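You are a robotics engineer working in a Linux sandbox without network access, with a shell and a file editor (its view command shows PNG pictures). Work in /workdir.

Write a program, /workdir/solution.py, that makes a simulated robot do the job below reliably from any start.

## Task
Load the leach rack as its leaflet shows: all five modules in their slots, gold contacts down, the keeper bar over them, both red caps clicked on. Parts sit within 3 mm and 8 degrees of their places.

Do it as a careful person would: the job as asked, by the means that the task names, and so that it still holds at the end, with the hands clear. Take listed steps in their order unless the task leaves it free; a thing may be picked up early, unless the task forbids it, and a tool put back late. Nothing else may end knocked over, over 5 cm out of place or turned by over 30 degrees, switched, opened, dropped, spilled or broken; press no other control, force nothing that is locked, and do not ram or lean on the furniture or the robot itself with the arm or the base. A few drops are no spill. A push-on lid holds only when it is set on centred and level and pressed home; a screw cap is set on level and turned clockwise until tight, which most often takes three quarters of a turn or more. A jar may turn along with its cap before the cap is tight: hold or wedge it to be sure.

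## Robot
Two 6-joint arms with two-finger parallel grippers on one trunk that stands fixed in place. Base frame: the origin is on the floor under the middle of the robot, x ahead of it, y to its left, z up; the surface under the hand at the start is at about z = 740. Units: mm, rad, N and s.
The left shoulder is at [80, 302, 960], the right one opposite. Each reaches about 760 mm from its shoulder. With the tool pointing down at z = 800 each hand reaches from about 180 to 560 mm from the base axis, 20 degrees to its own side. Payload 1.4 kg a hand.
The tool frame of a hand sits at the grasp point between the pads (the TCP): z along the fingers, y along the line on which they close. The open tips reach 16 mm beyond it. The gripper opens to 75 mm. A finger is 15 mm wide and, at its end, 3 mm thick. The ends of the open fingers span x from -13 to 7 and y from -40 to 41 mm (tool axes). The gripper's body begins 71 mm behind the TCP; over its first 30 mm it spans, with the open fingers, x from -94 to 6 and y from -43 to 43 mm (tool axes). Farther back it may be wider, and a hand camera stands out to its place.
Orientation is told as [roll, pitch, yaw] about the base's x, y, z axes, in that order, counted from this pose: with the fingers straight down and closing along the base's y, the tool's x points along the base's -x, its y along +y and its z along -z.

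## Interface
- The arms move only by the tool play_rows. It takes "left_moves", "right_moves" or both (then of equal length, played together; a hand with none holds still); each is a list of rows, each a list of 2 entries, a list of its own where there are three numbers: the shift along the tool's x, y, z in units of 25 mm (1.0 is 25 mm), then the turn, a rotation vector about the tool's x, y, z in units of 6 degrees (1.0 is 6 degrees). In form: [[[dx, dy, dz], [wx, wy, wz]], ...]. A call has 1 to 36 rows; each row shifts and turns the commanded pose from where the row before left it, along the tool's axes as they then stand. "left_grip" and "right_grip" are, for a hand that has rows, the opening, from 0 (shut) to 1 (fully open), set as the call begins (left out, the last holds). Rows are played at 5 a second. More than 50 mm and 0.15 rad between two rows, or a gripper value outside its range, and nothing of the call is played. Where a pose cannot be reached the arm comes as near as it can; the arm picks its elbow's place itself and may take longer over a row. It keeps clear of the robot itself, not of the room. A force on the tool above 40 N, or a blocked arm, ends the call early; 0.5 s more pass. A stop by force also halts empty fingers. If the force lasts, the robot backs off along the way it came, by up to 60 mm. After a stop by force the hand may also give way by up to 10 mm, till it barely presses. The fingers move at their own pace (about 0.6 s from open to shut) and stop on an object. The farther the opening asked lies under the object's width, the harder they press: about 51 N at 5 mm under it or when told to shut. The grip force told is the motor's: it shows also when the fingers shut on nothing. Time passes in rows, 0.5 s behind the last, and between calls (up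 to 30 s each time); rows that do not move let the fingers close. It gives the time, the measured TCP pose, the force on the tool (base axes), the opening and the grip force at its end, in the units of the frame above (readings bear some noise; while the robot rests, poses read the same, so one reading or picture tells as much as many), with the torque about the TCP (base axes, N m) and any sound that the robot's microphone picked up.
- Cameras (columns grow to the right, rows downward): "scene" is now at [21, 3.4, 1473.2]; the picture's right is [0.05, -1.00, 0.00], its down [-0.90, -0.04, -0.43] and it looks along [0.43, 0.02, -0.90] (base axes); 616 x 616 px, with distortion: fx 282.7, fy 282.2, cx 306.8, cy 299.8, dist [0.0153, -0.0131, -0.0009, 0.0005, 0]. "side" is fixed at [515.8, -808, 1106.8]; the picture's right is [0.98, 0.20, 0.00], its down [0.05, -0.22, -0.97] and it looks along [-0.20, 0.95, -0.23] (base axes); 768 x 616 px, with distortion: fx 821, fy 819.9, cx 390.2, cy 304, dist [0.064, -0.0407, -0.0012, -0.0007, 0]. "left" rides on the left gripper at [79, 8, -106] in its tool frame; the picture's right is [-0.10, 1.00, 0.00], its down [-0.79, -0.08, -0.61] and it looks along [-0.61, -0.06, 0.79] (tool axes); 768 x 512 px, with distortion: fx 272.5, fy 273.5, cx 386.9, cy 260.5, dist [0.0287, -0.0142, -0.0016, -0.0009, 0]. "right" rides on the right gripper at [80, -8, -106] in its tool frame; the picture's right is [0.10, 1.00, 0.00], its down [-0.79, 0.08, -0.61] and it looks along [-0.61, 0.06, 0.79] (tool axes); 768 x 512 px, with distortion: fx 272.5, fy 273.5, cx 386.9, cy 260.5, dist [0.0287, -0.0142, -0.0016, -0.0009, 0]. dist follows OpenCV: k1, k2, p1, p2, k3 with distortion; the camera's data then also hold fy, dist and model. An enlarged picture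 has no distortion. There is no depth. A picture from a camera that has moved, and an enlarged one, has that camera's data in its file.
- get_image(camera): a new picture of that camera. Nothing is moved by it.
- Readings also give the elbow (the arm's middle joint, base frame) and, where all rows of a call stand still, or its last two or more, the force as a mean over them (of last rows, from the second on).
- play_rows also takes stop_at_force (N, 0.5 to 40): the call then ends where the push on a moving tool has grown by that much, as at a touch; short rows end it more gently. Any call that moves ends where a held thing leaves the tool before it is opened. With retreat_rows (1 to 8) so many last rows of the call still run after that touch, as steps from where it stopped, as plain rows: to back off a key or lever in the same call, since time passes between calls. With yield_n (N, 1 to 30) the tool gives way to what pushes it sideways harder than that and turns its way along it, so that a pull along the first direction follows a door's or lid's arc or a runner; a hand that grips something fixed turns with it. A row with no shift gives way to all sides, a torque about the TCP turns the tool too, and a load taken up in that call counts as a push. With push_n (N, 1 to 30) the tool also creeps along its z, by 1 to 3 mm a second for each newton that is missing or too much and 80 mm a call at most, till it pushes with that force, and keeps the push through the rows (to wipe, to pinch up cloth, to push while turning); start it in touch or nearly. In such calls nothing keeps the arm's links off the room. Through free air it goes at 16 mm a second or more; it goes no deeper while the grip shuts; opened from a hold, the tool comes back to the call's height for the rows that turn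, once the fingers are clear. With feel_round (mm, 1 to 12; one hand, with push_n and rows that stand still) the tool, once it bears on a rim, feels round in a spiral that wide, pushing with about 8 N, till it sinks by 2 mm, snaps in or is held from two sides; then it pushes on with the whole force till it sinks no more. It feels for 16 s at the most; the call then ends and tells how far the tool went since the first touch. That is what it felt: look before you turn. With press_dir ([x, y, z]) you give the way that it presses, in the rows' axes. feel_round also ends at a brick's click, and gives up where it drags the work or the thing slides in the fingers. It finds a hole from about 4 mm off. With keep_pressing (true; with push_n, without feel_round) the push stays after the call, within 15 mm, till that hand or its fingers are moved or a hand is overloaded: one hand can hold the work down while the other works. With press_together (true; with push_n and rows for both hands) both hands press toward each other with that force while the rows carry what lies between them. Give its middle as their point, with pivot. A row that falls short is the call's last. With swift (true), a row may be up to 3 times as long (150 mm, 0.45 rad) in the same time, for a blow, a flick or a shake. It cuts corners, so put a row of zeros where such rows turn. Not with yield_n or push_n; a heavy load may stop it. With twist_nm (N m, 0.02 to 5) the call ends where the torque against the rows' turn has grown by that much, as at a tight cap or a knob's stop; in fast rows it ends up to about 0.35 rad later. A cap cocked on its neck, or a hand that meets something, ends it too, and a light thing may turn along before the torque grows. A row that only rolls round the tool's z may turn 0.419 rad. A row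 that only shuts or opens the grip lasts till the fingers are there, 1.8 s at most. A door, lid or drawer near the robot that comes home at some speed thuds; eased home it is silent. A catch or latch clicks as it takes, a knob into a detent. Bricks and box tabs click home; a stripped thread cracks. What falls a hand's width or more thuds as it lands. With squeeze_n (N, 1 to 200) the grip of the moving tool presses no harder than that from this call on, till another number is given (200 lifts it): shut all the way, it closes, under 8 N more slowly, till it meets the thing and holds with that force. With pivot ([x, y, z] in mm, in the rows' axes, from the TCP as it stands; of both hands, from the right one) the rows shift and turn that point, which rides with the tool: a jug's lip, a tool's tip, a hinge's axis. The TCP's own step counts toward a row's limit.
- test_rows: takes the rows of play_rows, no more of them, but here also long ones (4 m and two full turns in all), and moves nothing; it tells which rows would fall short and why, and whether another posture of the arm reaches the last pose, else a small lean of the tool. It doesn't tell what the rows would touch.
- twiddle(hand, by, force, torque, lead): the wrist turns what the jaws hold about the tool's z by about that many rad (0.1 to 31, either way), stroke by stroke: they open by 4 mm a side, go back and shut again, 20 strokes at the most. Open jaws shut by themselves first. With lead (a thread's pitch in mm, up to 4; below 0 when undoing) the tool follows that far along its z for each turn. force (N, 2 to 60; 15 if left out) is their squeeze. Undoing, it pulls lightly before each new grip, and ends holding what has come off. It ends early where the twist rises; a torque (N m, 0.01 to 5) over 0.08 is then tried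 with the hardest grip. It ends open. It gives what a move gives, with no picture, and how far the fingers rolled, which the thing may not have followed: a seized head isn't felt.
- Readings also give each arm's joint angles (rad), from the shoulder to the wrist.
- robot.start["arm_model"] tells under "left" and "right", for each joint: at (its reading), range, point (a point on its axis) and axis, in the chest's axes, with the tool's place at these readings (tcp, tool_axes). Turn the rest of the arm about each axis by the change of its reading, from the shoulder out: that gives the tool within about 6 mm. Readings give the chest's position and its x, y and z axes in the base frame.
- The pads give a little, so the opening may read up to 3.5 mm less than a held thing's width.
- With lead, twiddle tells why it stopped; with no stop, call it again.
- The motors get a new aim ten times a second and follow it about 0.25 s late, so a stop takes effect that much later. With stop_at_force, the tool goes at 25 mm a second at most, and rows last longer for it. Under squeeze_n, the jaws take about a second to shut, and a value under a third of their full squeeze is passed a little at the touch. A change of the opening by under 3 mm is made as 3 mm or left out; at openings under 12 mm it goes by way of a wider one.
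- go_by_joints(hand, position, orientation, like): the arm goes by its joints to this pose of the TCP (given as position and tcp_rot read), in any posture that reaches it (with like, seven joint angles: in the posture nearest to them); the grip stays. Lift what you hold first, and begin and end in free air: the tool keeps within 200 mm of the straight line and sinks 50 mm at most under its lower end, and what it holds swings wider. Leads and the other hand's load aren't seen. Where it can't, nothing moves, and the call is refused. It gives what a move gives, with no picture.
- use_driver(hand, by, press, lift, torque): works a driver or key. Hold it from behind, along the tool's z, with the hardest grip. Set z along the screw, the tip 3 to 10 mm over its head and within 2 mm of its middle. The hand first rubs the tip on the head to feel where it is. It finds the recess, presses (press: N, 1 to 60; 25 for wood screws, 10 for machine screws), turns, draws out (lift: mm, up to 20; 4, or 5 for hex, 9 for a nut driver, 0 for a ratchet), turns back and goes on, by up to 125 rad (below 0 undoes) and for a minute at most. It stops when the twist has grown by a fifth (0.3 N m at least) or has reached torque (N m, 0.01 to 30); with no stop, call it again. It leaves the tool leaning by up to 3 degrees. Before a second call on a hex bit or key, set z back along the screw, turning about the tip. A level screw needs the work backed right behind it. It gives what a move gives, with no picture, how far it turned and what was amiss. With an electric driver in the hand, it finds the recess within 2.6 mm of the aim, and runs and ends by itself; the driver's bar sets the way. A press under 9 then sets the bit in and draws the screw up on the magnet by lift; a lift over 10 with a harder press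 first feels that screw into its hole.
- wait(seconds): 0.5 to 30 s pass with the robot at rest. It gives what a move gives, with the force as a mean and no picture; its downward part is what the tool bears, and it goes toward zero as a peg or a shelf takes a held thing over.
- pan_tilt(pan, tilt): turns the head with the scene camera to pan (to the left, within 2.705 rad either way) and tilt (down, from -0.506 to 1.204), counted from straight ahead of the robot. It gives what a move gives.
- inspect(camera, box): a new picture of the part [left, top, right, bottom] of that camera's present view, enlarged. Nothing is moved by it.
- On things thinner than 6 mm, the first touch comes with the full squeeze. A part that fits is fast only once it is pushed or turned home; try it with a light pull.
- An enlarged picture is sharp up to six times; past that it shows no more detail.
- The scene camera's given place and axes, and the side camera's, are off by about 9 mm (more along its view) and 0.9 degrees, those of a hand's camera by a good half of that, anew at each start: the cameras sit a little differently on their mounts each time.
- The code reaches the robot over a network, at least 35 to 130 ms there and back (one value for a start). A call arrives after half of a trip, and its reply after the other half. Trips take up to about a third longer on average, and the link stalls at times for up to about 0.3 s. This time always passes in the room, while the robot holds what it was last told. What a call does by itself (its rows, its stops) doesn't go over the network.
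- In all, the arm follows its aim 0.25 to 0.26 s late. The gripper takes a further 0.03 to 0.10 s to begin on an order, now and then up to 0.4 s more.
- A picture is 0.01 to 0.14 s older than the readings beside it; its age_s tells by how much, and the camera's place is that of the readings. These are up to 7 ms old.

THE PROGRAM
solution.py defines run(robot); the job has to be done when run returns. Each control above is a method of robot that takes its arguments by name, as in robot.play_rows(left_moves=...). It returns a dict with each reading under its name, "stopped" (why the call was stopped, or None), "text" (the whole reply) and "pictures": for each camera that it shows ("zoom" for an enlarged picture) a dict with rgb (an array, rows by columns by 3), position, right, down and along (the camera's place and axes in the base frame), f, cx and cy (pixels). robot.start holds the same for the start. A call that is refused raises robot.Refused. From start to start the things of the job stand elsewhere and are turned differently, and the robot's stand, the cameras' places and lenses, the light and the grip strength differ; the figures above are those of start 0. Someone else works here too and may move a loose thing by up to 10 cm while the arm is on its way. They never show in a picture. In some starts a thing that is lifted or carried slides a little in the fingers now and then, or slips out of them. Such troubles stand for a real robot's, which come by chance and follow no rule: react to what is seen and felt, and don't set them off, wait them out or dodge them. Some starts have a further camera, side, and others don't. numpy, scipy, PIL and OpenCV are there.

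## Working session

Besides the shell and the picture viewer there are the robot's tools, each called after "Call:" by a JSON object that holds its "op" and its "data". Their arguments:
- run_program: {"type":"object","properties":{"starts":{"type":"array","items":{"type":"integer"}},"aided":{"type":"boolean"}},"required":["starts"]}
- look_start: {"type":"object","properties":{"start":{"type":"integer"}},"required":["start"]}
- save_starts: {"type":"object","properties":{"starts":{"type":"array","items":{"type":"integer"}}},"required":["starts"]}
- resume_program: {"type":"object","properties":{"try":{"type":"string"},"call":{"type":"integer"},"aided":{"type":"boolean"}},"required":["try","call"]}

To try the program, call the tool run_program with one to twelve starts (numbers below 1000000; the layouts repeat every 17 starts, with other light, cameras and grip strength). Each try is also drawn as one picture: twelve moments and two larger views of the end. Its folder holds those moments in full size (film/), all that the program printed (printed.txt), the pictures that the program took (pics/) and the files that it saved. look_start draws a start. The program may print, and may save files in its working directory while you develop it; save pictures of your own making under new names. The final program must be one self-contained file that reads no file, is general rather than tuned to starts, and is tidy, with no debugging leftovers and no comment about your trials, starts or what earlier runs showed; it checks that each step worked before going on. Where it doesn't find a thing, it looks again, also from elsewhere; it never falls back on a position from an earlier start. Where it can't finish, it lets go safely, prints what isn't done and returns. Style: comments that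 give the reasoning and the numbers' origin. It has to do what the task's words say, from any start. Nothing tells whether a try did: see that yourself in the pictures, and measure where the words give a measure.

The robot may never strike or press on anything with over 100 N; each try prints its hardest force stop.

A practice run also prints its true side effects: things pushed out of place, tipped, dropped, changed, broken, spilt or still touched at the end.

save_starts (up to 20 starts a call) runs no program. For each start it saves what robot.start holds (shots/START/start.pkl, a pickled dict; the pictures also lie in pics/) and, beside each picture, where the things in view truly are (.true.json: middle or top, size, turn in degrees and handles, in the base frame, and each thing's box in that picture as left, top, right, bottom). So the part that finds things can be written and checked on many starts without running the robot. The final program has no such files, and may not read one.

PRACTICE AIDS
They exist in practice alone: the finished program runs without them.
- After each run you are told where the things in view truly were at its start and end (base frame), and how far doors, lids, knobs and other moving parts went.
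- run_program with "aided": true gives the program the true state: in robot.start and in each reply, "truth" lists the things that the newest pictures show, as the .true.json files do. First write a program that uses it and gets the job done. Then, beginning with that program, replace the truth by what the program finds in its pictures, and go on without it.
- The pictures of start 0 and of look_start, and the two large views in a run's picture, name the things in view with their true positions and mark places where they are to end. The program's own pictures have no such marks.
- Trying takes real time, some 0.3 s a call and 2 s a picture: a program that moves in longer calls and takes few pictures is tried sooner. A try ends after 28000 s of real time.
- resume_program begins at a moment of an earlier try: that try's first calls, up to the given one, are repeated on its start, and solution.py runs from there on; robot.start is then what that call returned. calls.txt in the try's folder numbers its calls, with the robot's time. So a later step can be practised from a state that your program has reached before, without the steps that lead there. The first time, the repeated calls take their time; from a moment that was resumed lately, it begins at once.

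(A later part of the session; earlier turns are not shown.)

Call:
{"op": "run_program", "data": {"starts": [1064,1066,1067,1068,1069,1070,1071,1074,1079,1082,1089,1106]}}

```text
start 1064: the program ran to its end; ended at 357 s after 216 calls; force stops 0; side effects: none; picture: runs/050_start1064/film.png
truly, at the start (base frame, mm): scrap module middle [440.0, 105.0, 764.0], turned 0.0 degrees; laptop scrap module middle [480.0, -160.0, 763.0], turned 0.0 degrees; scrap module middle [440.0, 150.0, 764.0], turned 0.0 degrees; laptop scrap module middle [480.0, -205.0, 763.0], turned 0.0 degrees; scrap module middle [440.0, 195.0, 764.0], turned 0.0 degrees; keeper bar middle [492.0, -263.0, 762.0], turned 99.0 degrees; post cap middle [354.0, -85.0, 756.0], turned -126.0 degrees; post cap middle [362.0, -148.0, 756.0], turned -117.0 degrees; folded scrub top middle [459.0, -474.0, 769.0], turned -89.0 degrees; folded scrub top middle [476.0, -469.0, 749.0], turned -91.0 degrees; blue scrub top middle [470.0, 435.0, 758.0], its own corners (two of the hem, then the upper outer ends) [[387.0, 631.0, 742.0], [254.0, 280.0, 741.0], [563.0, 214.0, 741.0], [531.0, 713.0, 747.0]], the middle of its top edge [585.0, 435.0, 752.0], 38% lying open; rack kit board middle [440.0, -30.0, 749.0], turned -90.0 degrees; leach rack middle [470.0, -30.0, 776.0], turned -90.0 degrees
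truly, at the end (base frame, mm): scrap module middle [514.0, -31.0, 771.0], turned -90.0 degrees; laptop scrap module middle [492.0, -31.0, 771.0], turned 90.0 degrees; scrap module middle [470.0, -31.0, 771.0], turned -90.0 degrees; laptop scrap module middle [448.0, -30.0, 771.0], turned 90.0 degrees; scrap module middle [426.0, -31.0, 771.0], turned -90.0 degrees; keeper bar middle [470.0, -31.0, 801.0], turned 90.0 degrees; post cap middle [538.0, -30.0, 804.0], turned -63.0 degrees; post cap middle [402.0, -30.0, 804.0], turned -48.0 degrees; folded scrub top middle [459.0, -474.0, 769.0], turned -89.0 degrees; blue scrub top middle [470.0, 435.0, 758.0], its own corners (two of the hem, then the upper outer ends) [[387.0, 631.0, 742.0], [254.0, 280.0, 741.0], [562.0, 213.0, 740.0], [531.0, 713.0, 747.0]], the middle of its top edge [585.0, 435.0, 752.0], 38% lying open; folded scrub top middle [476.0, -469.0, 749.0], turned -91.0 degrees
The rack is loaded: five modules, the keeper bar and both caps.

start 1066: the program ran to its end; ended at 335 s after 198 calls; force stops 0; side effects: none; picture: runs/050_start1066/film.png
truly, at the start (base frame, mm): scrap module middle [440.0, 205.0, 764.0], turned 0.0 degrees; laptop scrap module middle [480.0, -60.0, 763.0], turned 0.0 degrees; scrap module middle [440.0, 250.0, 764.0], turned 0.0 degrees; laptop scrap module middle [480.0, -105.0, 763.0], turned 0.0 degrees; scrap module middle [440.0, 295.0, 764.0], turned 0.0 degrees; keeper bar middle [306.0, -59.0, 762.0], turned 175.0 degrees; post cap middle [558.0, -102.0, 756.0], turned 65.0 degrees; post cap middle [525.0, -153.0, 756.0], turned 80.0 degrees; folded scrub top middle [459.0, -374.0, 769.0], turned -89.0 degrees; folded scrub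 top middle [476.0, -369.0, 749.0], turned -91.0 degrees; rack kit board middle [440.0, 70.0, 749.0], turned -90.0 degrees; leach rack middle [470.0, 70.0, 776.0], turned -90.0 degrees; blue scrub top middle [470.0, 535.0, 758.0], its own corners (two of the hem, then the upper outer ends) [[387.0, 731.0, 742.0], [254.0, 380.0, 741.0], [562.0, 314.0, 741.0], [531.0, 813.0, 747.0]], the middle of its top edge [585.0, 536.0, 752.0], 38% lying open
truly, at the end (base frame, mm): scrap module middle [514.0, 70.0, 772.0], turned -90.0 degrees; laptop scrap module middle [493.0, 70.0, 772.0], turned -90.0 degrees; scrap module middle [470.0, 69.0, 772.0], turned -90.0 degrees; laptop scrap module middle [448.0, 69.0, 772.0], turned 90.0 degrees; scrap module middle [426.0, 70.0, 772.0], turned -90.0 degrees; keeper bar middle [471.0, 70.0, 802.0], turned -90.0 degrees; post cap middle [538.0, 70.0, 804.0], turned 70.0 degrees; post cap middle [402.0, 70.0, 804.0], turned 84.0 degrees; folded scrub top middle [459.0, -374.0, 769.0], turned -89.0 degrees; folded scrub top middle [476.0, -369.0, 749.0], turned -91.0 degrees; blue scrub top middle [470.0, 535.0, 758.0], its own corners (two of the hem, then the upper outer ends) [[387.0, 731.0, 742.0], [254.0, 380.0, 741.0], [562.0, 314.0, 740.0], [531.0, 813.0, 747.0]], the middle of its top edge [585.0, 536.0, 752.0], 38% lying open
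The rack is loaded: five modules, the keeper bar and both caps.

start 1067: the program ran to its end; ended at 378 s after 219 calls; force stops 0; side effects: none; picture: runs/050_start1067/film.png
truly, at the start (base frame, mm): scrap module middle [390.0, 105.0, 764.0], turned 0.0 degrees; laptop scrap module middle [430.0, -160.0, 763.0], turned 0.0 degrees; scrap module middle [390.0, 150.0, 764.0], turned 0.0 degrees; laptop scrap module middle [430.0, -205.0, 763.0], turned 0.0 degrees; scrap module middle [390.0, 195.0, 764.0], turned 0.0 degrees; keeper bar middle [420.0, -262.0, 762.0], turned -90.0 degrees; post cap middle [286.0, -151.0, 756.0], turned -66.0 degrees; post cap middle [237.0, -111.0, 748.0], turned 97.0 degrees; rack kit board middle [390.0, -30.0, 749.0], turned -90.0 degrees; leach rack middle [420.0, -30.0, 776.0], turned -90.0 degrees; blue scrub top middle [420.0, 435.0, 758.0], its own corners (two of the hem, then the upper outer ends) [[337.0, 631.0, 742.0], [204.0, 280.0, 741.0], [513.0, 214.0, 741.0], [481.0, 713.0, 747.0]], the middle of its top edge [535.0, 436.0, 752.0], 38% lying open; leach rack leaflet middle [661.0, -12.0, 873.0], turned -89.0 degrees; folded scrub top middle [409.0, -474.0, 769.0], turned -89.0 degrees; folded scrub top middle [426.0, -469.0, 749.0], turned -91.0 degrees
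truly, at the end (base frame, mm): scrap module middle [464.0, -31.0, 771.0], turned 90.0 degrees; laptop scrap module middle [442.0, -31.0, 771.0], turned 90.0 degrees; scrap module middle [420.0, -29.0, 771.0], turned -90.0 degrees; laptop scrap module middle [398.0, -30.0, 771.0], turned 90.0 degrees; scrap module middle [376.0, -30.0, 771.0], turned -90.0 degrees; keeper bar middle [420.0, -30.0, 801.0], turned -90.0 degrees; post cap middle [488.0, -30.0, 804.0], turned -140.0 degrees; post cap middle [352.0, -30.0, 804.0], turned -19.0 degrees; folded scrub top middle [409.0, -474.0, 769.0], turned -89.0 degrees; folded scrub top middle [426.0, -469.0, 749.0], turned -91.0 degrees; blue scrub top middle [420.0, 435.0, 758.0], its own corners (two of the hem, then the upper outer ends) [[337.0, 631.0, 742.0], [204.0, 280.0, 741.0], [512.0, 214.0, 740.0], [481.0, 713.0, 747.0]], the middle of its top edge [535.0, 436.0, 752.0], 38% lying open
The rack is loaded: five modules, the keeper bar and both caps.

start 1068: the program ran to its end; ended at 373 s after 223 calls; force stops 0; side effects: none; picture: runs/050_start1068/film.png
truly, at the start (base frame, mm): scrap module middle [440.0, 5.0, 764.0], turned 0.0 degrees; laptop scrap module middle [480.0, -260.0, 763.0], turned 0.0 degrees; scrap module middle [440.0, 50.0, 764.0], turned 0.0 degrees; laptop scrap module middle [480.0, -305.0, 763.0], turned 0.0 degrees; scrap module middle [440.0, 95.0, 764.0], turned 0.0 degrees; keeper bar middle [470.0, -362.0, 762.0], turned -90.0 degrees; post cap middle [329.0, 43.0, 757.0], turned -137.0 degrees; post cap middle [551.0, -309.0, 756.0], turned -28.0 degrees; rack kit board middle [440.0, -130.0, 749.0], turned -90.0 degrees; leach rack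 middle [470.0, -130.0, 776.0], turned -90.0 degrees; blue scrub top middle [470.0, 335.0, 758.0], its own corners (two of the hem, then the upper outer ends) [[387.0, 531.0, 742.0], [254.0, 180.0, 741.0], [563.0, 114.0, 741.0], [531.0, 613.0, 747.0]], the middle of its top edge [585.0, 335.0, 752.0], 38% lying open; leach rack leaflet middle [696.0, -132.0, 873.0], turned -92.0 degrees
truly, at the end (base frame, mm): scrap module middle [514.0, -131.0, 772.0], turned 90.0 degrees; laptop scrap module middle [448.0, -130.0, 772.0], turned 90.0 degrees; scrap module middle [470.0, -131.0, 772.0], turned 90.0 degrees; laptop scrap module middle [492.0, -130.0, 772.0], turned 90.0 degrees; scrap module middle [426.0, -130.0, 772.0], turned 90.0 degrees; keeper bar middle [470.0, -131.0, 802.0], turned -90.0 degrees; post cap middle [538.0, -130.0, 804.0], turned 159.0 degrees; post cap middle [402.0, -130.0, 804.0], turned 9.0 degrees; folded scrub top middle [459.0, -574.0, 769.0], turned -89.0 degrees; blue scrub top middle [470.0, 335.0, 758.0], its own corners (two of the hem, then the upper outer ends) [[387.0, 531.0, 742.0], [254.0, 180.0, 741.0], [562.0, 113.0, 740.0], [531.0, 613.0, 747.0]], the middle of its top edge [585.0, 335.0, 752.0], 38% lying open; folded scrub top middle [476.0, -569.0, 749.0], turned -91.0 degrees; rack kit board middle [440.0, -130.0, 750.0], turned -90.0 degrees; leach rack middle [470.0, -130.0, 777.0], turned -90.0 degrees
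The rack is loaded: five modules, the keeper bar and both caps.

start 1069: the program ran to its end; ended at 385 s after 235 calls; force stops 0; side effects: none; picture: runs/050_start1069/film.png
truly, at the start (base frame, mm): scrap module middle [440.0, 205.0, 764.0], turned 0.0 degrees; laptop scrap module middle [480.0, -60.0, 763.0], turned 0.0 degrees; scrap module middle [440.0, 250.0, 764.0], turned 0.0 degrees; laptop scrap module middle [480.0, -105.0, 763.0], turned 0.0 degrees; scrap module middle [440.0, 295.0, 764.0], turned 0.0 degrees; keeper bar middle [470.0, -162.0, 762.0], turned -90.0 degrees; post cap middle [412.0, -41.0, 756.0], turned -77.0 degrees; post cap middle [350.0, 1.0, 756.0], turned -84.0 degrees; folded scrub top middle [459.0, -374.0, 769.0], turned -89.0 degrees; folded scrub top middle [476.0, -369.0, 749.0], turned -91.0 degrees; rack kit board middle [440.0, 70.0, 749.0], turned -90.0 degrees; leach rack middle [470.0, 70.0, 776.0], turned -90.0 degrees; blue scrub top middle [470.0, 535.0, 758.0], its own corners (two of the hem, then the upper outer ends) [[387.0, 731.0, 742.0], [254.0, 380.0, 741.0], [563.0, 314.0, 741.0], [531.0, 813.0, 747.0]], the middle of its top edge [585.0, 535.0, 752.0], 38% lying open; leach rack leaflet middle [711.0, 72.0, 873.0], turned -87.0 degrees
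truly, at the end (base frame, mm): scrap module middle [514.0, 69.0, 771.0], turned -90.0 degrees; laptop scrap module middle [492.0, 69.0, 771.0], turned -90.0 degrees; scrap module middle [470.0, 69.0, 771.0], turned -90.0 degrees; laptop scrap module middle [448.0, 71.0, 771.0], turned 90.0 degrees; scrap module middle [426.0, 69.0, 771.0], turned -90.0 degrees; keeper bar middle [470.0, 70.0, 801.0], turned -90.0 degrees; post cap middle [402.0, 70.0, 804.0], turned -76.0 degrees; post cap middle [538.0, 70.0, 804.0], turned -142.0 degrees; folded scrub top middle [459.0, -374.0, 769.0], turned -89.0 degrees; blue scrub top middle [470.0, 535.0, 758.0], its own corners (two of the hem, then the upper outer ends) [[387.0, 731.0, 742.0], [254.0, 380.0, 741.0], [562.0, 313.0, 740.0], [531.0, 813.0, 747.0]], the middle of its top edge [585.0, 535.0, 752.0], 38% lying open; folded scrub top middle [476.0, -369.0, 749.0], turned -91.0 degrees; rack kit board middle [440.0, 70.0, 749.0], turned -90.0 degrees
The rack is loaded: five modules, the keeper bar and both caps.

start 1070: the program ran to its end; ended at 387 s after 241 calls; force stops 0; side effects: none; picture: runs/050_start1070/film.png
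truly, at the start (base frame, mm): scrap module middle [390.0, 155.0, 764.0], turned 0.0 degrees; laptop scrap module middle [430.0, -110.0, 763.0], turned 0.0 degrees; scrap module middle [390.0, 200.0, 764.0], turned 0.0 degrees; laptop scrap module middle [430.0, -155.0, 763.0], turned 0.0 degrees; scrap module middle [390.0, 245.0, 764.0], turned 0.0 degrees; keeper bar middle [420.0, -212.0, 762.0], turned -90.0 degrees; post cap middle [292.0, 11.0, 756.0], turned -36.0 degrees; post cap middle [408.0, -79.0, 756.0], turned 70.0 degrees; rack kit board middle [390.0, 20.0, 749.0], turned -90.0 degrees; leach rack middle [420.0, 20.0, 776.0], turned -90.0 degrees; blue scrub top middle [420.0, 485.0, 758.0], its own corners (two of the hem, then the upper outer ends) [[337.0, 681.0, 742.0], [204.0, 330.0, 741.0], [513.0, 264.0, 741.0], [481.0, 763.0, 747.0]], the middle of its top edge [535.0, 486.0, 752.0], 38% lying open; leach rack leaflet middle [661.0, 16.0, 873.0], turned -90.0 degrees
truly, at the end (base frame, mm): scrap module middle [464.0, 19.0, 771.0], turned -90.0 degrees; laptop scrap module middle [398.0, 20.0, 771.0], turned 90.0 degrees; scrap module middle [420.0, 19.0, 771.0], turned -90.0 degrees; laptop scrap module middle [442.0, 19.0, 771.0], turned 90.0 degrees; scrap module middle [376.0, 19.0, 771.0], turned -90.0 degrees; keeper bar middle [420.0, 20.0, 801.0], turned -90.0 degrees; post cap middle [488.0, 20.0, 804.0], turned 41.0 degrees; post cap middle [352.0, 20.0, 804.0], turned 81.0 degrees; folded scrub top middle [409.0, -424.0, 769.0], turned -89.0 degrees; blue scrub top middle [420.0, 485.0, 758.0], its own corners (two of the hem, then the upper outer ends) [[337.0, 681.0, 742.0], [204.0, 330.0, 741.0], [512.0, 264.0, 740.0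], [481.0, 763.0, 747.0]], the middle of its top edge [535.0, 486.0, 752.0], 38% lying open; folded scrub top middle [426.0, -419.0, 749.0], turned -91.0 degrees; green scrub top middle [667.0, 505.0, 757.0], its own corners (two of the hem, then the upper outer ends) [[889.0, 312.0, 742.0], [825.0, 689.0, 742.0], [561.0, 778.0, 747.0], [575.0, 301.0, 744.0]], the middle of its top edge [552.0, 515.0, 742.0], 37% lying open
Trying again: the fingers missed the keeper bar.
The rack is loaded: five modules, the keeper bar and both caps.

start 1071: the program ran to its end; ended at 338 s after 205 calls; force stops 0; side effects: none; picture: runs/050_start1071/film.png
truly, at the start (base frame, mm): scrap module middle [390.0, 205.0, 764.0], turned 0.0 degrees; laptop scrap module middle [430.0, -60.0, 763.0], turned 0.0 degrees; scrap module middle [390.0, 250.0, 764.0], turned 0.0 degrees; laptop scrap module middle [430.0, -105.0, 763.0], turned 0.0 degrees; scrap module middle [390.0, 295.0, 764.0], turned 0.0 degrees; keeper bar middle [275.0, -80.0, 762.0], turned -7.0 degrees; post cap middle [358.0, -68.0, 756.0], turned 126.0 degrees; post cap middle [308.0, 134.0, 757.0], turned 171.0 degrees; folded scrub top middle [409.0, -374.0, 769.0], turned -89.0 degrees; folded scrub top middle [426.0, -369.0, 749.0], turned -91.0 degrees; blue scrub top middle [420.0, 535.0, 758.0], its own corners (two of the hem, then the upper outer ends) [[337.0, 731.0, 742.0], [204.0, 380.0, 741.0], [512.0, 314.0, 741.0], [481.0, 813.0, 747.0]], the middle of its top edge [535.0, 536.0, 752.0], 38% lying open; rack kit board middle [390.0, 70.0, 749.0], turned -90.0 degrees; leach rack middle [420.0, 70.0, 776.0], turned -90.0 degrees; leach rack leaflet middle [676.0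, 71.0, 873.0], turned -80.0 degrees
truly, at the end (base frame, mm): scrap module middle [464.0, 70.0, 771.0], turned -90.0 degrees; laptop scrap module middle [442.0, 71.0, 771.0], turned -90.0 degrees; scrap module middle [420.0, 71.0, 771.0], turned -90.0 degrees; laptop scrap module middle [398.0, 71.0, 771.0], turned 90.0 degrees; scrap module middle [376.0, 70.0, 771.0], turned -90.0 degrees; keeper bar middle [420.0, 70.0, 801.0], turned 90.0 degrees; post cap middle [488.0, 70.0, 804.0], turned 147.0 degrees; post cap middle [352.0, 70.0, 804.0], turned -117.0 degrees; blue scrub top middle [420.0, 535.0, 758.0], its own corners (two of the hem, then the upper outer ends) [[337.0, 731.0, 742.0], [204.0, 380.0, 741.0], [512.0, 314.0, 740.0], [481.0, 813.0, 747.0]], the middle of its top edge [535.0, 536.0, 752.0], 38% lying open; folded scrub top middle [409.0, -374.0, 769.0], turned -89.0 degrees; folded scrub top middle [426.0, -369.0, 749.0], turned -91.0 degrees; rack kit board middle [390.0, 70.0, 749.0], turned -90.0 degrees; leach rack middle [420.0, 70.0, 776.0], turned -90.0 degrees; green scrub top middle [667.0, 555.0, 757.0], its own corners (two of the hem, then the upper outer ends) [[889.0, 362.0, 742.0], [825.0, 739.0, 742.0], [561.0, 828.0, 747.0], [575.0, 351.0, 744.0]], the middle of its top edge [552.0, 565.0, 742.0], 37% lying open
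The rack is loaded: five modules, the keeper bar and both caps.

start 1074: the program ran to its end; ended at 434 s after 237 calls; force stops 0; side effects: none; picture: runs/050_start1074/film.png
truly, at the start (base frame, mm): scrap module middle [540.0, 155.0, 764.0], turned 0.0 degrees; laptop scrap module middle [580.0, -110.0, 763.0], turned 0.0 degrees; scrap module middle [540.0, 200.0, 764.0], turned 0.0 degrees; laptop scrap module middle [580.0, -155.0, 763.0], turned 0.0 degrees; scrap module middle [540.0, 245.0, 764.0], turned 0.0 degrees; keeper bar middle [462.0, -157.0, 762.0], turned -50.0 degrees; post cap middle [424.0, -73.0, 756.0], turned 140.0 degrees; post cap middle [669.0, -88.0, 756.0], turned -89.0 degrees; folded scrub top middle [559.0, -424.0, 769.0], turned -89.0 degrees; folded scrub top middle [576.0, -419.0, 749.0], turned -91.0 degrees; rack kit board middle [540.0, 20.0, 749.0], turned -90.0 degrees; leach rack middle [570.0, 20.0, 776.0], turned -90.0 degrees; blue scrub top middle [570.0, 485.0, 758.0], its own corners (two of the hem, then the upper outer ends) [[487.0, 681.0, 742.0], [354.0, 330.0, 741.0], [663.0, 264.0, 741.0], [631.0, 763.0, 747.0]], the middle of its top edge [685.0, 485.0, 752.0], 38% lying open
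truly, at the end (base frame, mm): scrap module middle [575.0, 18.0, 771.0], turned -91.0 degrees; laptop scrap module middle [509.0, 21.0, 771.0], turned 89.0 degrees; scrap module middle [487.0, 21.0, 771.0], turned -92.0 degrees; laptop scrap module middle [554.0, 19.0, 771.0], turned 89.0 degrees; scrap module middle [531.0, 20.0, 771.0], turned -92.0 degrees; keeper bar middle [532.0, 19.0, 801.0], turned -91.0 degrees; post cap middle [599.0, 18.0, 804.0], turned 168.0 degrees; post cap middle [463.0, 21.0, 804.0], turned -117.0 degrees; folded scrub top middle [559.0, -424.0, 769.0], turned -89.0 degrees; blue scrub top middle [571.0, 485.0, 758.0], its own corners (two of the hem, then the upper outer ends) [[487.0, 681.0, 742.0], [354.0, 330.0, 741.0], [663.0, 264.0, 740.0], [631.0, 763.0, 747.0]], the middle of its top edge [685.0, 485.0, 752.0], 38% lying open; folded scrub top middle [576.0, -419.0, 749.0], turned -91.0 degrees
The rack is loaded: five modules, the keeper bar and both caps.

start 1079: the program ran to its end; ended at 373 s after 215 calls; force stops 0; side effects: none; picture: runs/050_start1079/film.png
truly, at the start (base frame, mm): scrap module middle [440.0, 205.0, 764.0], turned 0.0 degrees; laptop scrap module middle [480.0, -60.0, 763.0], turned 0.0 degrees; scrap module middle [440.0, 250.0, 764.0], turned 0.0 degrees; laptop scrap module middle [480.0, -105.0, 763.0], turned 0.0 degrees; scrap module middle [440.0, 295.0, 764.0], turned 0.0 degrees; keeper bar middle [303.0, 108.0, 762.0], turned -139.0 degrees; post cap middle [539.0, 208.0, 757.0], turned 136.0 degrees; post cap middle [565.0, -58.0, 756.0], turned 44.0 degrees; folded scrub top middle [459.0, -374.0, 769.0], turned -89.0 degrees; folded scrub top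 middle [476.0, -369.0, 749.0], turned -91.0 degrees; rack kit board middle [440.0, 70.0, 749.0], turned -90.0 degrees; leach rack middle [470.0, 70.0, 776.0], turned -90.0 degrees; blue scrub top middle [470.0, 535.0, 758.0], its own corners (two of the hem, then the upper outer ends) [[387.0, 731.0, 742.0], [254.0, 380.0, 741.0], [563.0, 314.0, 741.0], [531.0, 813.0, 747.0]], the middle of its top edge [585.0, 535.0, 752.0], 38% lying open
truly, at the end (base frame, mm): scrap module middle [514.0, 69.0, 772.0], turned -90.0 degrees; laptop scrap module middle [492.0, 70.0, 772.0], turned -90.0 degrees; scrap module middle [470.0, 70.0, 772.0], turned -90.0 degrees; laptop scrap module middle [448.0, 69.0, 772.0], turned 90.0 degrees; scrap module middle [426.0, 70.0, 772.0], turned -90.0 degrees; keeper bar middle [470.0, 69.0, 802.0], turned 90.0 degrees; post cap middle [538.0, 70.0, 804.0], turned 108.0 degrees; post cap middle [402.0, 70.0, 804.0], turned 107.0 degrees; folded scrub top middle [459.0, -374.0, 769.0], turned -89.0 degrees; blue scrub top middle [470.0, 535.0, 758.0], its own corners (two of the hem, then the upper outer ends) [[387.0, 731.0, 742.0], [254.0, 380.0, 741.0], [562.0, 314.0, 740.0], [531.0, 813.0, 747.0]], the middle of its top edge [585.0, 535.0, 752.0], 38% lying open; folded scrub top middle [476.0, -369.0, 749.0], turned -91.0 degrees
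Trying again: the fingers missed the keeper bar.
The rack is loaded: five modules, the keeper bar and both caps.

start 1082: the program ran to its end; ended at 422 s after 241 calls; force stops 0; side effects: none; picture: runs/050_start1082/film.png
truly, at the start (base frame, mm): scrap module middle [490.0, 105.0, 764.0], turned 0.0 degrees; laptop scrap module middle [530.0, -160.0, 763.0], turned 0.0 degrees; scrap module middle [490.0, 150.0, 764.0], turned 0.0 degrees; laptop scrap module middle [530.0, -205.0, 763.0], turned 0.0 degrees; scrap module middle [490.0, 195.0, 764.0], turned 0.0 degrees; keeper bar middle [356.0, -128.0, 762.0], turned 15.0 degrees; post cap middle [457.0, -200.0, 756.0], turned 125.0 degrees; post cap middle [340.0, -261.0, 748.0], turned -123.0 degrees; folded scrub top middle [509.0, -474.0, 769.0], turned -89.0 degrees; blue scrub top middle [520.0, 435.0, 758.0], its own corners (two of the hem, then the upper outer ends) [[437.0, 631.0, 742.0], [304.0, 280.0, 741.0], [613.0, 214.0, 741.0], [581.0, 713.0, 747.0]], the middle of its top edge [635.0, 435.0, 752.0], 38% lying open; folded scrub top middle [526.0, -469.0, 749.0], turned -91.0 degrees; rack kit board middle [490.0, -30.0, 749.0], turned -90.0 degrees; leach rack middle [520.0, -30.0, 776.0], turned -90.0 degrees
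truly, at the end (base frame, mm): scrap module middle [532.0, -33.0, 772.0], turned -90.0 degrees; laptop scrap module middle [466.0, -32.0, 772.0], turned 90.0 degrees; scrap module middle [488.0, -33.0, 772.0], turned -90.0 degrees; laptop scrap module middle [510.0, -33.0, 772.0], turned 90.0 degrees; scrap module middle [444.0, -33.0, 772.0], turned -90.0 degrees; keeper bar middle [488.0, -32.0, 802.0], turned -90.0 degrees; post cap middle [556.0, -32.0, 804.0], turned 41.0 degrees; post cap middle [420.0, -32.0, 804.0], turned -75.0 degrees; folded scrub top middle [509.0, -474.0, 769.0], turned -89.0 degrees; blue scrub top middle [520.0, 435.0, 758.0], its own corners (two of the hem, then the upper outer ends) [[437.0, 631.0, 742.0], [304.0, 280.0, 741.0], [612.0, 214.0, 741.0], [581.0, 713.0, 747.0]], the middle of its top edge [635.0, 435.0, 752.0], 38% lying open; folded scrub top middle [526.0, -469.0, 749.0], turned -91.0 degrees
The rack is loaded: five modules, the keeper bar and both caps.

start 1089: the program ran to its end; ended at 533 s after 282 calls; force stops 0; side effects: none; picture: runs/050_start1089/film.png
truly, at the start (base frame, mm): scrap module middle [490.0, 55.0, 764.0], turned 0.0 degrees; laptop scrap module middle [530.0, -210.0, 763.0], turned 0.0 degrees; scrap module middle [490.0, 100.0, 764.0], turned 0.0 degrees; laptop scrap module middle [530.0, -255.0, 763.0], turned 0.0 degrees; scrap module middle [490.0, 145.0, 764.0], turned 0.0 degrees; keeper bar middle [343.0, -215.0, 760.0], turned 23.0 degrees; post cap middle [643.0, -287.0, 748.0], turned -87.0 degrees; post cap middle [445.0, -289.0, 756.0], turned -164.0 degrees; folded scrub top middle [509.0, -524.0, 769.0], turned -89.0 degrees; folded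 scrub top middle [526.0, -519.0, 749.0], turned -91.0 degrees; rack kit board middle [490.0, -80.0, 749.0], turned -90.0 degrees; leach rack middle [520.0, -80.0, 776.0], turned -90.0 degrees; blue scrub top middle [520.0, 385.0, 758.0], its own corners (two of the hem, then the upper outer ends) [[437.0, 581.0, 742.0], [304.0, 230.0, 741.0], [613.0, 164.0, 741.0], [581.0, 663.0, 747.0]], the middle of its top edge [635.0, 385.0, 752.0], 38% lying open
truly, at the end (base frame, mm): scrap module middle [564.0, -81.0, 771.0], turned 90.0 degrees; laptop scrap module middle [498.0, -81.0, 771.0], turned 90.0 degrees; scrap module middle [520.0, -80.0, 771.0], turned 90.0 degrees; laptop scrap module middle [542.0, -80.0, 771.0], turned 90.0 degrees; scrap module middle [476.0, -80.0, 771.0], turned -90.0 degrees; keeper bar middle [521.0, -81.0, 801.0], turned -90.0 degrees; post cap middle [452.0, -80.0, 804.0], turned -24.0 degrees; post cap middle [588.0, -80.0, 804.0], turned 130.0 degrees; folded scrub top middle [509.0, -524.0, 769.0], turned -89.0 degrees; folded scrub top middle [526.0, -519.0, 749.0], turned -91.0 degrees; blue scrub top middle [520.0, 385.0, 758.0], its own corners (two of the hem, then the upper outer ends) [[437.0, 581.0, 742.0], [304.0, 230.0, 741.0], [612.0, 164.0, 740.0], [581.0, 663.0, 747.0]], the middle of its top edge [635.0, 385.0, 752.0], 38% lying open
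The rack is loaded: five modules, the keeper bar and both caps.

start 1106: the program ran to its end; ended at 535 s after 298 calls; force stops 0; side effects: none; picture: runs/050_start1106/film.png
truly, at the start (base frame, mm): scrap module middle [490.0, 55.0, 764.0], turned 0.0 degrees; laptop scrap module middle [530.0, -210.0, 763.0], turned 0.0 degrees; scrap module middle [490.0, 100.0, 764.0], turned 0.0 degrees; laptop scrap module middle [530.0, -255.0, 763.0], turned 0.0 degrees; scrap module middle [490.0, 145.0, 764.0], turned 0.0 degrees; keeper bar middle [343.0, -215.0, 760.0], turned 23.0 degrees; post cap middle [643.0, -287.0, 748.0], turned -87.0 degrees; post cap middle [445.0, -289.0, 756.0], turned -164.0 degrees; folded scrub top middle [509.0, -524.0, 769.0], turned -89.0 degrees; folded scrub top middle [526.0, -519.0, 749.0], turned -91.0 degrees; rack kit board middle [490.0, -80.0, 749.0], turned -90.0 degrees; leach rack middle [520.0, -80.0, 776.0], turned -90.0 degrees; blue scrub top middle [520.0, 385.0, 758.0], its own corners (two of the hem, then the upper outer ends) [[437.0, 581.0, 742.0], [304.0, 230.0, 741.0], [613.0, 164.0, 741.0], [581.0, 663.0, 747.0]], the middle of its top edge [635.0, 385.0, 752.0], 38% lying open
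truly, at the end (base frame, mm): scrap module middle [564.0, -80.0, 771.0], turned 90.0 degrees; laptop scrap module middle [498.0, -81.0, 771.0], turned 90.0 degrees; scrap module middle [520.0, -80.0, 771.0], turned 90.0 degrees; laptop scrap module middle [542.0, -81.0, 771.0], turned 90.0 degrees; scrap module middle [476.0, -80.0, 771.0], turned -90.0 degrees; keeper bar middle [521.0, -80.0, 801.0], turned -90.0 degrees; post cap middle [452.0, -80.0, 804.0], turned -87.0 degrees; post cap middle [588.0, -80.0, 804.0], turned -93.0 degrees; folded scrub top middle [509.0, -524.0, 769.0], turned -89.0 degrees; folded scrub top middle [526.0, -519.0, 749.0], turned -91.0 degrees; blue scrub top middle [520.0, 385.0, 758.0], its own corners (two of the hem, then the upper outer ends) [[437.0, 581.0, 742.0], [304.0, 230.0, 741.0], [612.0, 163.0, 740.0], [581.0, 663.0, 747.0]], the middle of its top edge [635.0, 385.0, 752.0], 38% lying open
The rack is loaded: five modules, the keeper bar and both caps.
```

```bash
cd /workdir && sed -n 790,1230p final.py
```

```text
                continue
            ground = view.on_plane(contour[:, 0], z + shape.corners[:, 2].mean())
            middle, (length, width), angle = cv2.minAreaRect(ground[:, :2].astype(np.float32))
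            if width > length:
                length, width, angle = width, length, angle + 90
            # Seen at a slant, a thing's height adds to both its length and its width.
            extra = 1.3 * shape.size[2] + 6
            if 0.7 * shape.size[0] < length < shape.size[0] + extra and width < shape.size[1] + extra:
                if all(np.hypot(*(pose[:2, 3] - middle)) > 3 for pose in poses):
                    poses.append(level([*middle, z], angle * DEG))
    return poses


def disc(width):
    return cv2.getStructuringElement(cv2.MORPH_ELLIPSE, (int(width) | 1,) * 2)


def settle(shape, pose, view, others, span, doubt):
    """Search within span mm of the pose, coarsely and then finely, and fit the best place."""
    start = pose
    while True:
        step = max(span / 8, 0.8)
        turn = step / shape.size[0] * 2
        turns = {} if shape.round else {"yaw": (min(4 * turn, 0.25), min(turn, 0.06))}
        start = search(shape, start, view, others, grid(x=(span, step), y=(span, step), **turns), step)
        if step < 1.6:
            return Fit(shape, pose, doubt, [view], others, start)
        span = 2.5 * step


def best_of(fits):
    return max(fits, key=lambda fit: sum(fit.share))


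def footing(shape, pose):
    """The level pose under a thing that lies aslant."""
    return level([*pose[:2, 3], apply(pose, shape.corners)[:, 2].min()], yaw_of(pose))


def has_its_colour(shape, pose, view, others, rack):
    """Whether the part's tint shows just inside its outline; chips and labels may hide most of it.

    The light's cast is taken from the rack's white plate. A part's tint is some 3 above that, or more.
    """
    inside = apply(pose, 0.85 * shape.outline(view, pose, others)[0] + 0.15 * shape.corners.mean(0))
    part, plate = (sample(view.tinted(shape.tint), view.pixels(points))
                   for points in (inside, apply(rack, rim(146, 142, 8))))
    return np.percentile(part, 75) - np.median(plate) > 1.8


def end_face(view, middle, axis):
    """Of a cap's end with this middle and axis: whether it has the dark hole, and how uneven it looks."""
    first = unit(np.cross(axis, view.eye - middle) + 1e-6)
    angles = np.arange(32)[:, None] * np.pi / 16
    ring = np.cos(angles) * first + np.sin(angles) * np.cross(axis, first)
    soft = cv2.GaussianBlur(view.rgb, (0, 0), 0.7)
    hole, face = (np.vstack([sample(soft, view.pixels(middle + radius * ring)) for radius in radii])
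                  for radii in ([1.8], [4.4, 5.2, 6]))      # the hole's radius is 3 mm, the face's 7
    colour = np.median(face, 0)
    return np.median(hole[:, 0]) < 0.8 * colour[0], np.abs(face - colour).mean() / max(colour[0], 1)


def cap_fits(pose, view, others):
    """A cap near this pose, fitted as standing and as lying on its side."""
    doubt = spread([4, 4, 1.5], [0.5, 0.5, 20])
    return (Fit(CAP, pose, doubt, [view], others),
            best_of(Fit(CAP_ON_SIDE, pose @ level([0, 0, 0], turn * DEG), doubt, [view], others)
                    for turn in range(-90, 90, 30)))


def cap_attitude(pose, view, others):
    """How a cap lies, from a close view: its shape, its pose, and the share of its outline found.

    Seen along its axis from half above, a lying cap has a standing one's outline. But its ends are
    smooth, to about 2 %, while its fluted side is uneven by 5 % and more.
    """
    standing, lying = cap_fits(pose, view, others)
    hole_up, top = end_face(view, apply(standing.pose, 2 * CAP_MIDDLE), Z)
    middle, axis = apply(lying.pose, CAP_MIDDLE), lying.pose[:3, 0]
    facing = unit(view.eye - middle) @ axis
    hole, end = end_face(view, middle + 8 * np.sign(facing) * axis, axis)
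    end_seen = abs(facing) > 0.4
    if standing.share[0] - 6 * top > lying.share[0] - 6 * min(end, 0.1) + 0.3 * (hole and end_seen):
        return CAP_HOLE_UP if hole_up else CAP, standing.pose, standing.share[0]
    flipped = end_seen and hole == (facing > 0)
    return CAP_ON_SIDE, lying.pose @ level([0, 0, 0], np.pi * flipped), lying.share[0]


def fallen_attitude(shape, pose, view, others):
    """The same for a fallen module. It may lean on something, and its gold edge tells which way round it lies."""
    def resting(tilted):
        """One view tells the distance poorly, so the lowest corner is kept at the height given."""
        height = tilted[2, 3] - footing(shape, tilted)[2, 3] + footing(shape, pose)[2, 3]
        return frame(view.on_plane(view.pixels(tilted[:3, 3]), height)[0], tilted[:3, :3])

    def gold(fit):
        edge = apply(fit.pose @ UPRIGHT, np.linspace(-0.4, 0.4, 40)[:, None] * shape.size[0] * X + Z * 1.7)
        colour = sample(view.rgb, view.pixels(edge))
        return np.mean(colour[:, 0] - colour[:, 2])

    doubt, flat = spread([8, 8, 6], [15, 6, 8]), level(pose[:3, 3], yaw_of(pose))
    best = best_of(settle(shape, resting(flat @ frame(rotation=rot(X * roll * DEG))), view, others, 8, doubt)
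                   for roll in (0, -25, 25, -55, 55))
    best = max(best, Fit(shape, best.pose @ level([0, 0, 0], np.pi), doubt, [view], others), key=gold)
    return shape, resting(best.pose), best.share[0]


# ---------------------------------------------------------------- the job

# The leaflet's steps in their order, as poses in the rack's frame. Within a step the far seat,
# which is the hardest to reach, gets the first choice of the parts.
SEATS = ([(LONG, level([x, 0, 0], 90 * DEG)) for x in LONG_SLOTS[::-1]]
         + [(SHORT, level([x, 0, 0], 90 * DEG)) for x in SHORT_SLOTS[::-1]]
         + [(BAR, level([0, 0, SHOULDER_Z], 0))]
         + [(CAP, level([side * POST_X, 0, SHOULDER_Z + 8], 0)) for side in (1, -1)])
MODULES = len(LONG_SLOTS + SHORT_SLOTS)

# How each thing is handled: the width gripped, the opening to let it go, how far it sinks from
# first touch, and its grips, the best first. A grip is the height of the fingertips over the
# thing's origin, the pads' distance from its middle, and the opening with which they come down.
Handling = collections.namedtuple("Handling", "width free sink grips")
HANDLING = {LONG: Handling(3, 13, SOCKET_Z, [(16, 0, 28), (16, 22, 28), (16, 44, 28), (16, 0, 15)]),
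            SHORT: Handling(3, 13, SOCKET_Z, [(16, 0, 28), (16, 16, 28), (16, 0, 15), (16, 24, 28)]),
            LONG_FLAT: Handling(30, 44, 12, [(tip, x, 40) for tip in (6, 14) for x in (0, -20, 20, -45, 45)]),
            SHORT_FLAT: Handling(30, 44, 12, [(tip, x, 40) for tip in (6, 14) for x in (-20, 20, -10, 10, 0)]),
            BAR: Handling(12, 28, PIN_TIP_Z - SHOULDER_Z, [(12, 0, 38), (12, 14, 38), (17, 0, 26)]),
            CAP: Handling(15.6, 28, PIN_TIP_Z - SHOULDER_Z - 8,
                          [(5, 0, 36), (5, 0, 27), (9.5, 0, 36), (9.5, 0, 27)]),
            CAP_ON_SIDE: Handling(15.6, 32, 0, [(3.5, 0, 36), (3.5, 0, 27)]),
            CAP_HOLE_UP: Handling(15.6, 32, 0, [(3.5, 0, 36), (3.5, 0, 27)]),
            RACK: Handling(12, 36, 0, [(18, POST_X, 36), (22, POST_X, 28)])}
# At -12 degrees a push on the fingertips hardly loads the wrist. Past -50 the hand camera, and
# past 35 the fingers' backs, come down to the height of the fingertips.
LEANS = (-12, -22, -32, 0, 15, -42, -50, 35)
# In the tool frame: the middle of the fingers' ends, and that of the part of the pads that grips.
TIP, PAD = np.array([0.5, 0, 15.5]), np.array([-3, 0, 3.5])
Plan = collections.namedtuple("Plan", "cost arm pose seat grasp opening")
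NO_PLAN = Plan(np.inf, *[None] * 5)
STANDING = spread([4, 4, 0.01], [0.01, 0.01, 2])    # the doubt about a rack that can only have slid


def grasp_of(tip, lean, offset):
    """The tool in a part's frame, its camera toward -x, with the lowest corner of the fingers at height tip."""
    turn = pointing_down(0, lean)
    return frame([-offset - turn[0] @ PAD, 0, tip + 6.5 * abs(np.sin(lean)) - turn[2] @ TIP], turn)


def turned(shape, pose):
    """The poses in which the part looks the same."""
    return [pose @ level([0, 0, 0], 2 * np.pi * k / shape.ways) for k in range(shape.ways)]


def between_pads(held):
    """The held pose after the pads have laid the part's y axis along their own."""
    across = held[:3, 1] * np.sign(held[1, 1])
    turn = rot(np.cross(across, Y)) @ held[:3, :3]
    middle = apply(held, Z * 15) * [1, 0, 1]
    return frame(middle - turn @ Z * 15, turn)


def ends_off(shape, place, pose):
    """How far the two ends of a part at this pose lie from those of its place, in the place's axes."""
    ends = np.outer([-1, 1], X) * (0 if shape.round else shape.size[0] / 2)
    return apply(inverse(place) @ pose, ends) - ends


def holds(arm, shape):
    """Whether the shut fingers have the part between them; the pads give by about 1 mm, and it may be tilted."""
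    return 0.7 * HANDLING[shape].width - 1.1 < arm.opening < HANDLING[shape].width + 2


def cheapest(plans):
    return min(plans, key=lambda plan: plan.cost, default=NO_PLAN)


class Job:
    def __init__(self, robot):
        link = Link(robot)
        self.sounds = link.sounds
        self.arms = [Arm(link, side) for side in ("left", "right")]
        self.head = Head(link)
        self.rack = self.board = None
        self.loose = []         # (shape, pose) of the parts that lie about
        self.seated = []        # (shape, pose in the rack's frame)
        self.holders = []       # (shape, pose) of the blocks in which the modules stood
        self.failed = []        # tool poses of grips that came to nothing
        self.vacant = []        # (shape, pose) where a close look did not show the part after all
        self.busy = {}          # the hand, as (shape, pose), of an arm that holds a part out to the other
        self.drawn = 0          # how far the rack has been drawn toward the robot

    # ------------------------------------------------------------ getting to know the place

    @property
    def travel_height(self):
        """A module hangs 33 mm under the TCP, and the bar's handle stands 59 mm over the plate."""
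        return (PLATE_Z if self.rack is None else self.rack[2, 3]) + 108

    def park(self, arm):
        """Beside the board and well over the things there, out of the scene camera's way."""
        goal = frame([290, arm.sign * 440, 960], pointing_down(arm.sign * 20 * DEG, 0))
        if apart(arm.pose, goal) > 30:
            arm.follow(arm.crossing(arm.angles(goal), self.travel_height + 20))
        arm.get_in_step()

    def search_rack(self, middle, doubt):
        """The rack's pose by the scene camera, from pictures round this point."""
        for x, y in itertools.product((0, -130, 130), (0, 200, -200)):
            view = self.head.picture(square(middle + [x, y, 0], 220))
            for pose in blobs(RACK, view, middle[2]):
                close = self.head.picture(square(pose[:3, 3], 110))
                fit = best_of(settle(RACK, way, close, self.surroundings(way)[1:1 + len(self.seated)], 10, doubt)
                              for way in (pose, pose @ level([0, 0, 0], 90 * DEG)))
                if fit.share[0] > 0.7:
                    return max(turned(RACK, fit.pose), key=lambda pose: pose[0, 0])
        raise Trouble("the rack is not to be seen")

    def viewpoint(self, arm, point, yaws, leans, distance):
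        """The first of these tool poses in reach from which the hand camera has a free view of the point."""
        for yaw, lean in itertools.product(yaws, leans):
            turn = pointing_down(arm.sign * yaw * DEG, lean * DEG)
            # The view is free from the picture's top down to the fingertips, 33 degrees off the tool's z.
            goal = frame(point - turn @ (arm.mount[:3, 3] + distance * (rot(-Y * 19 * DEG) @ Z)), turn)
            goal[2, 3] = max(goal[2, 3], self.rack[2, 3] + 90)
            if self.strain(arm, goal, FULL_OPENING, []) < np.inf:
                return goal
        return None

    def calibrate(self, ahead):
        """Find the joints' offsets, the cameras' true poses and the rack's, from looks at the rack."""
        for arm in self.arms:
            self.park(arm)
        self.head.error = np.eye(4)
        self.head.turn_to(ahead)
        by_head = self.search_rack(ahead, spread(15, 2))
        # The scene camera errs most along its view, so the table's height is the better guess there.
        spot = self.head.lens.on_plane(self.head.lens.pixels(by_head[:3, 3]), PLATE_Z)[0]
        self.rack = guess = level(spot, yaw_of(by_head))
        sights = []
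        for arm in self.arms:
            self.sight_rack(arm, guess, sights)
            self.park(arm)

        def misfit(x):
            moved = nudged(self.head.lens.pose, x) @ inverse(self.head.lens.pose) @ by_head
            return np.r_[gap(self.rack, moved) / spread([0.2, 0.2, 0.7], [0.3, 0.3, 0.1]),
                         x / spread([10, 10, 20], 1)]

        self.head.error = nudged(np.eye(4), least_squares(misfit, np.zeros(6)).x)
        view = self.head.picture(square(self.rack[:3, 3], 105))
        fit = settle(RACK, self.rack, view, [], 10, STANDING)
        if fit.share[0] < 0.6 or np.hypot(*gap(self.rack, fit.pose)[:2]) > 3:
            raise Trouble("the rack was moved while the hand cameras measured it")
        board = self.rack @ frame(-Z * 8)
        view = self.head.picture(square(board[:3, 3], 330))
        doubt = spread([50, 50, 0.1], [0.01, 0.01, 10])
        self.board = best_of(settle(BOARD, board @ frame([x, y, 0]), view, [], 24, doubt)
                             for x, y in itertools.product((-40, 0, 40), repeat=2)).pose

    def sight_rack(self, arm, guess, sights):
        """Look at the rack from postures like those of the work, and adjust after each look."""
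        views, before = [], len(sights)
        for yaw, leans, distance in ((0, (-5, -20, -35), 270), (-45, (0, -15, -30, -40), 240),
                                     (-90, (-10, -25, -40), 230), (-75, (-35, -45), 200),
                                     (-20, (-35, -45), 200), (30, (-15, -30, -40), 230)):
            goal = self.viewpoint(arm, self.rack[:3, 3], [yaw], leans, distance)
            if goal is None:
                continue
            arm.approach(goal, height=self.travel_height + 20, opening=FULL_OPENING)
            view = arm.picture()
            views.append(view)
            if len(views) == 1:
                arm.mount = find_mount(arm.side, views)
                view.pose = arm.pose @ arm.mount
            for rise in (0, -20, 20):
                fit = settle(RACK, shifted(self.rack, Z * rise), view, [], 45, spread(20, 5))
                fit = Fit(RACK, fit.pose, spread(20, 5), [view], reaches=(6, 3, 3, 1.5, 0.8, 0.8))
                if fit.share[0] > 0.8:
                    sights.append((arm, arm.motors, inverse(view.pose) @ fit.pose))
                    self.adjust(guess, sights)
                    break
        if len(sights) - before < 2:
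            raise Trouble(f"the {arm.side} hand's camera does not make out the rack")
        arm.mount = find_mount(arm.side, views)
        self.adjust(guess, sights)

    def adjust(self, guess, sights):
        """Set the joints' offsets and the rack's pose so that all sights of it agree."""
        middles = {arm: arm.angles(frame([400, arm.sign * 150, 820], pointing_down(0, 0))) for arm in self.arms}

        def unpack(x):
            return dict(zip(self.arms, (x[:6], x[6:12]))), level(guess[:3, 3] + x[12:15], yaw_of(guess) + x[15])

        def misfit(x):
            offsets, rack = unpack(x)
            off = [gap(rack, arm.chain.pose(q + offsets[arm]) @ arm.mount @ seen) for arm, q, seen in sights]
            # The offsets may turn the tool by degrees, but they shift it by some millimetres only.
            shifts = [gap(arm.chain.pose(q), arm.chain.pose(q + offsets[arm]))[:3] for arm, q in middles.items()]
            return np.r_[np.ravel(off / spread(0.7, 0.2)), np.ravel(shifts) / 5,
                         x[:12] / 0.06, x[12:] / [15, 15, 10, 0.02]]

        offsets, self.rack = unpack(least_squares(misfit, np.zeros(16), x_scale="jac").x)
        for arm in self.arms:
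            arm.offsets = offsets[arm]

    @property
    def ground(self):
        return (BOARD, self.board), (TABLE, self.board)

    def floor(self, point):
        """The height of what a thing at this place would stand on."""
        for shape, pose in ((RACK, self.rack), (BOARD, self.board)):
            if np.all(np.abs(apply(inverse(pose), point)[:2]) < shape.size[:2] / 2):
                return pose[2, 3]
        return self.board[2, 3] - 8

    def surroundings(self, rack=None, without=None):
        """All that is known to stand about, as (shape, pose): first the rack, then what it holds."""
        rack = self.rack if rack is None else rack
        things = [(RACK, rack)] + [(shape, rack @ seat) for shape, seat in self.seated]
        return things + [(shape, pose) for shape, pose in self.loose if pose is not without] + self.holders

    def readings(self, shape, pose, view):
        """The ways in which a patch of the part's colour at this pose may be that part, as (shape, pose, share)."""
        others = self.surroundings()[:1 + len(self.seated)]
        if any(kind is shape and shape.hides(place, view, [pose[:3, 3]])[0] for kind, place in others):
            return      # it is one that has been seated
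        # Modules begin in their holders; only later may one have fallen.
        for flat in [flat for flat, module in FALLEN.items() if module is shape and self.holders]:
            middle = view.on_plane(view.pixels(apply(pose, Z * 15)), pose[2, 3])[0]
            yield fallen_attitude(flat, level(middle, yaw_of(pose)), view, others + self.holders)
        if shape in HOLDERS:
            if pose[2, 3] > self.board[2, 3] + 4:
                return      # on the rack a module stands only in a seat
            others.append((HOLDERS[shape], pose))
        doubt = spread([8, 8, 0.7], [5, 5, 8] if shape is BAR else [0.5, 0.5, 8])
        fit = settle(shape, pose, view, others, 8, doubt)
        if shape is BAR and fit.share[0] < 0.7:     # across the board's 8 mm edge it lies aslant
            fit = best_of([fit] + [settle(shape, pose @ frame(rotation=rot(X * roll * DEG)), view, others, 8, doubt)
                                   for roll in (-7, 7)])
        # How a cap lies is told from near by; here any attitude will do.
        yield shape, fit.pose, (best_of(cap_fits(fit.pose, view, others)) if shape is CAP else fit).share[0]

    def spot_parts(self, view):
        """What looks like a loose part in this view, as (shape, pose, share of its outline found)."""
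        for kind in (BAR, CAP, LONG, SHORT):
            for patch in blobs(kind, view, self.board[2, 3]):
                patch[:3, 3] = view.on_plane(view.pixels(patch[:3, 3]), self.floor(patch[:3, 3]))[0]
                place = apply(inverse(self.board), patch[:3, 3])[:2]
                if np.any(np.abs(place) > BOARD.size[:2] / 2 + 140):
                    continue        # the parts lie on the board or at its edge, and are moved by 10 cm at most
                # The leaflet stands behind the board, and its drawings match up to 3/4 of an outline.
                behind = place[0] > BOARD.size[0] / 2
                for shape, pose, share in self.readings(kind, patch, view):
                    whole = view.inside(view.pixels(apply(pose, shape.corners))).all()
                    if whole and share > (0.82 if behind or shape is CAP else 0.55):
                        yield shape, pose, share

    def sift(self, finds, wanted):
        """The best finds for the parts wanted; the long ones first, as a piece of the bar may pass for a module."""
        def order(find):
            shape, pose, share = find
            # From the side, standing and fallen modules look much alike; but only holders keep one standing.
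            in_holders = shape in HOLDERS and any(np.abs(ends_off(shape, way, pose)).max() < 7
                                                  for _, home in self.holders for way in turned(shape, home))
            return -round(shape.size[0]), -share - in_holders

        kept, seated = [], self.surroundings()[1:1 + len(self.seated)]
        for shape, pose, _ in sorted(finds, key=order):
            needed = sum(kind.name == shape.name for kind, _ in kept) < wanted.count(FALLEN.get(shape, shape))
            refuted = any(kind is shape and apart(pose, place) < 10 for kind, place in self.vacant)
            if needed and not refuted and all(apart(pose, place) > 14 and clearance(shape, pose, kind, place) > 0
                                              for kind, place in kept + seated):
                kept.append((shape, pose))
        return kept

    def views_of_table(self):
        """Pictures of the board, then of the table round it, then the same places from the hands."""
        near = [(0, -180), (0, 180), (0, 0)]
        far = list(itertools.product((-110, 110), (-90, 90, -270, 270)))
        between = list(itertools.product((-110, 110), (0, -180, 180)))     # so that one picture has the whole bar
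        for x, y in near + far + between:
            yield self.head.picture(square(apply(self.board, [x, y, 0]), 150))
        for x, y in sorted(far, key=lambda tile: (tile[1] > 0, tile[0], tile[1])):
            arm, other = self.arms if y > 0 else self.arms[::-1]
            point = apply(self.board, [x, y, 0])
            goal = self.viewpoint(arm, point, (0, -45, -90), (-5, -20, -35), 260)
            if goal is not None:
                self.park(other)
                arm.approach(goal, height=self.travel_height + 20, opening=FULL_OPENING)
                yield arm.picture()

    def survey(self, wanted):
        """Look over the whole board, and go on looking while fewer parts are known than wanted lists."""
        self.loose, finds = [], []
        for number, view in enumerate(self.views_of_table()):
            finds += self.spot_parts(view)
            self.loose = self.sift(finds, wanted)
            if number >= 2 and self.knows(wanted):
                break
        for shape, pose in self.loose:
            if shape in HOLDERS and len(self.holders) < MODULES and all(apart(pose, at) > 20 for _, at in self.holders):
                self.holders.append((HOLDERS[shape], pose))
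        for arm in self.arms:
            self.park(arm)

    def knows(self, wanted):
        have = collections.Counter(shape.name for shape, _ in self.loose)
        return not collections.Counter(shape.name for shape in wanted) - have

    def take_stock(self):
        """With the hands out of the way, see where the rack stands and how many seats are filled."""
        for arm in self.arms:
            self.park(arm)
        view = self.head.picture(square(self.rack[:3, 3] + Z * 20, 105))
        fit = settle(RACK, self.rack, view, self.surroundings()[1:], 10, STANDING)
        if fit.share[0] > 0.6:
            self.rack = fit.pose
        else:       # someone has given it a new place
            self.rack, self.drawn = self.search_rack(self.rack[:3, 3], STANDING * 3), 0
            view = self.head.picture(square(self.rack[:3, 3] + Z * 20, 105))
        expected = SEATS[:len(self.seated) + 1]
        self.seated = []
        for number, (shape, seat) in enumerate(expected):
            others = [(RACK, self.rack)] + [(kind, self.rack @ at) for kind, at in expected if at is not seat]
            doubt = {CAP: spread([0.3, 0.3, 3], 0.5), BAR: spread([0.7, 0.7, 3], 0.5)}.get(
                shape, spread([3, 0.5, 3], [1, 3, 0.5]))
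            fit = Fit(shape, self.rack @ seat, doubt, [view], others)
            rise = ends_off(shape, self.rack @ seat, fit.pose)[:, 2].max()
            if fit.share[0] < 0.4 or not has_its_colour(shape, fit.pose, view, others, self.rack):
                break
            # A cap that has not clicked stands 1.8 mm high; the picture alone must be sure of less.
            unheard = shape is CAP and self.sounds["snap"] - self.sounds["pop"] < number - MODULES
            if rise > (0.7 if unheard else 5 if shape is BAR else 3):
                self.loose = [(shape, fit.pose)] + [pair for pair in self.loose if pair[0].name != shape.name]
                break
            self.seated.append((shape, seat))

    # ------------------------------------------------------------ choosing hand and grip

    def strain(self, arm, goal, opening, things):
        """How hard a tool pose is on reach, joint limits and elbow room; infinite where it won't do."""
```

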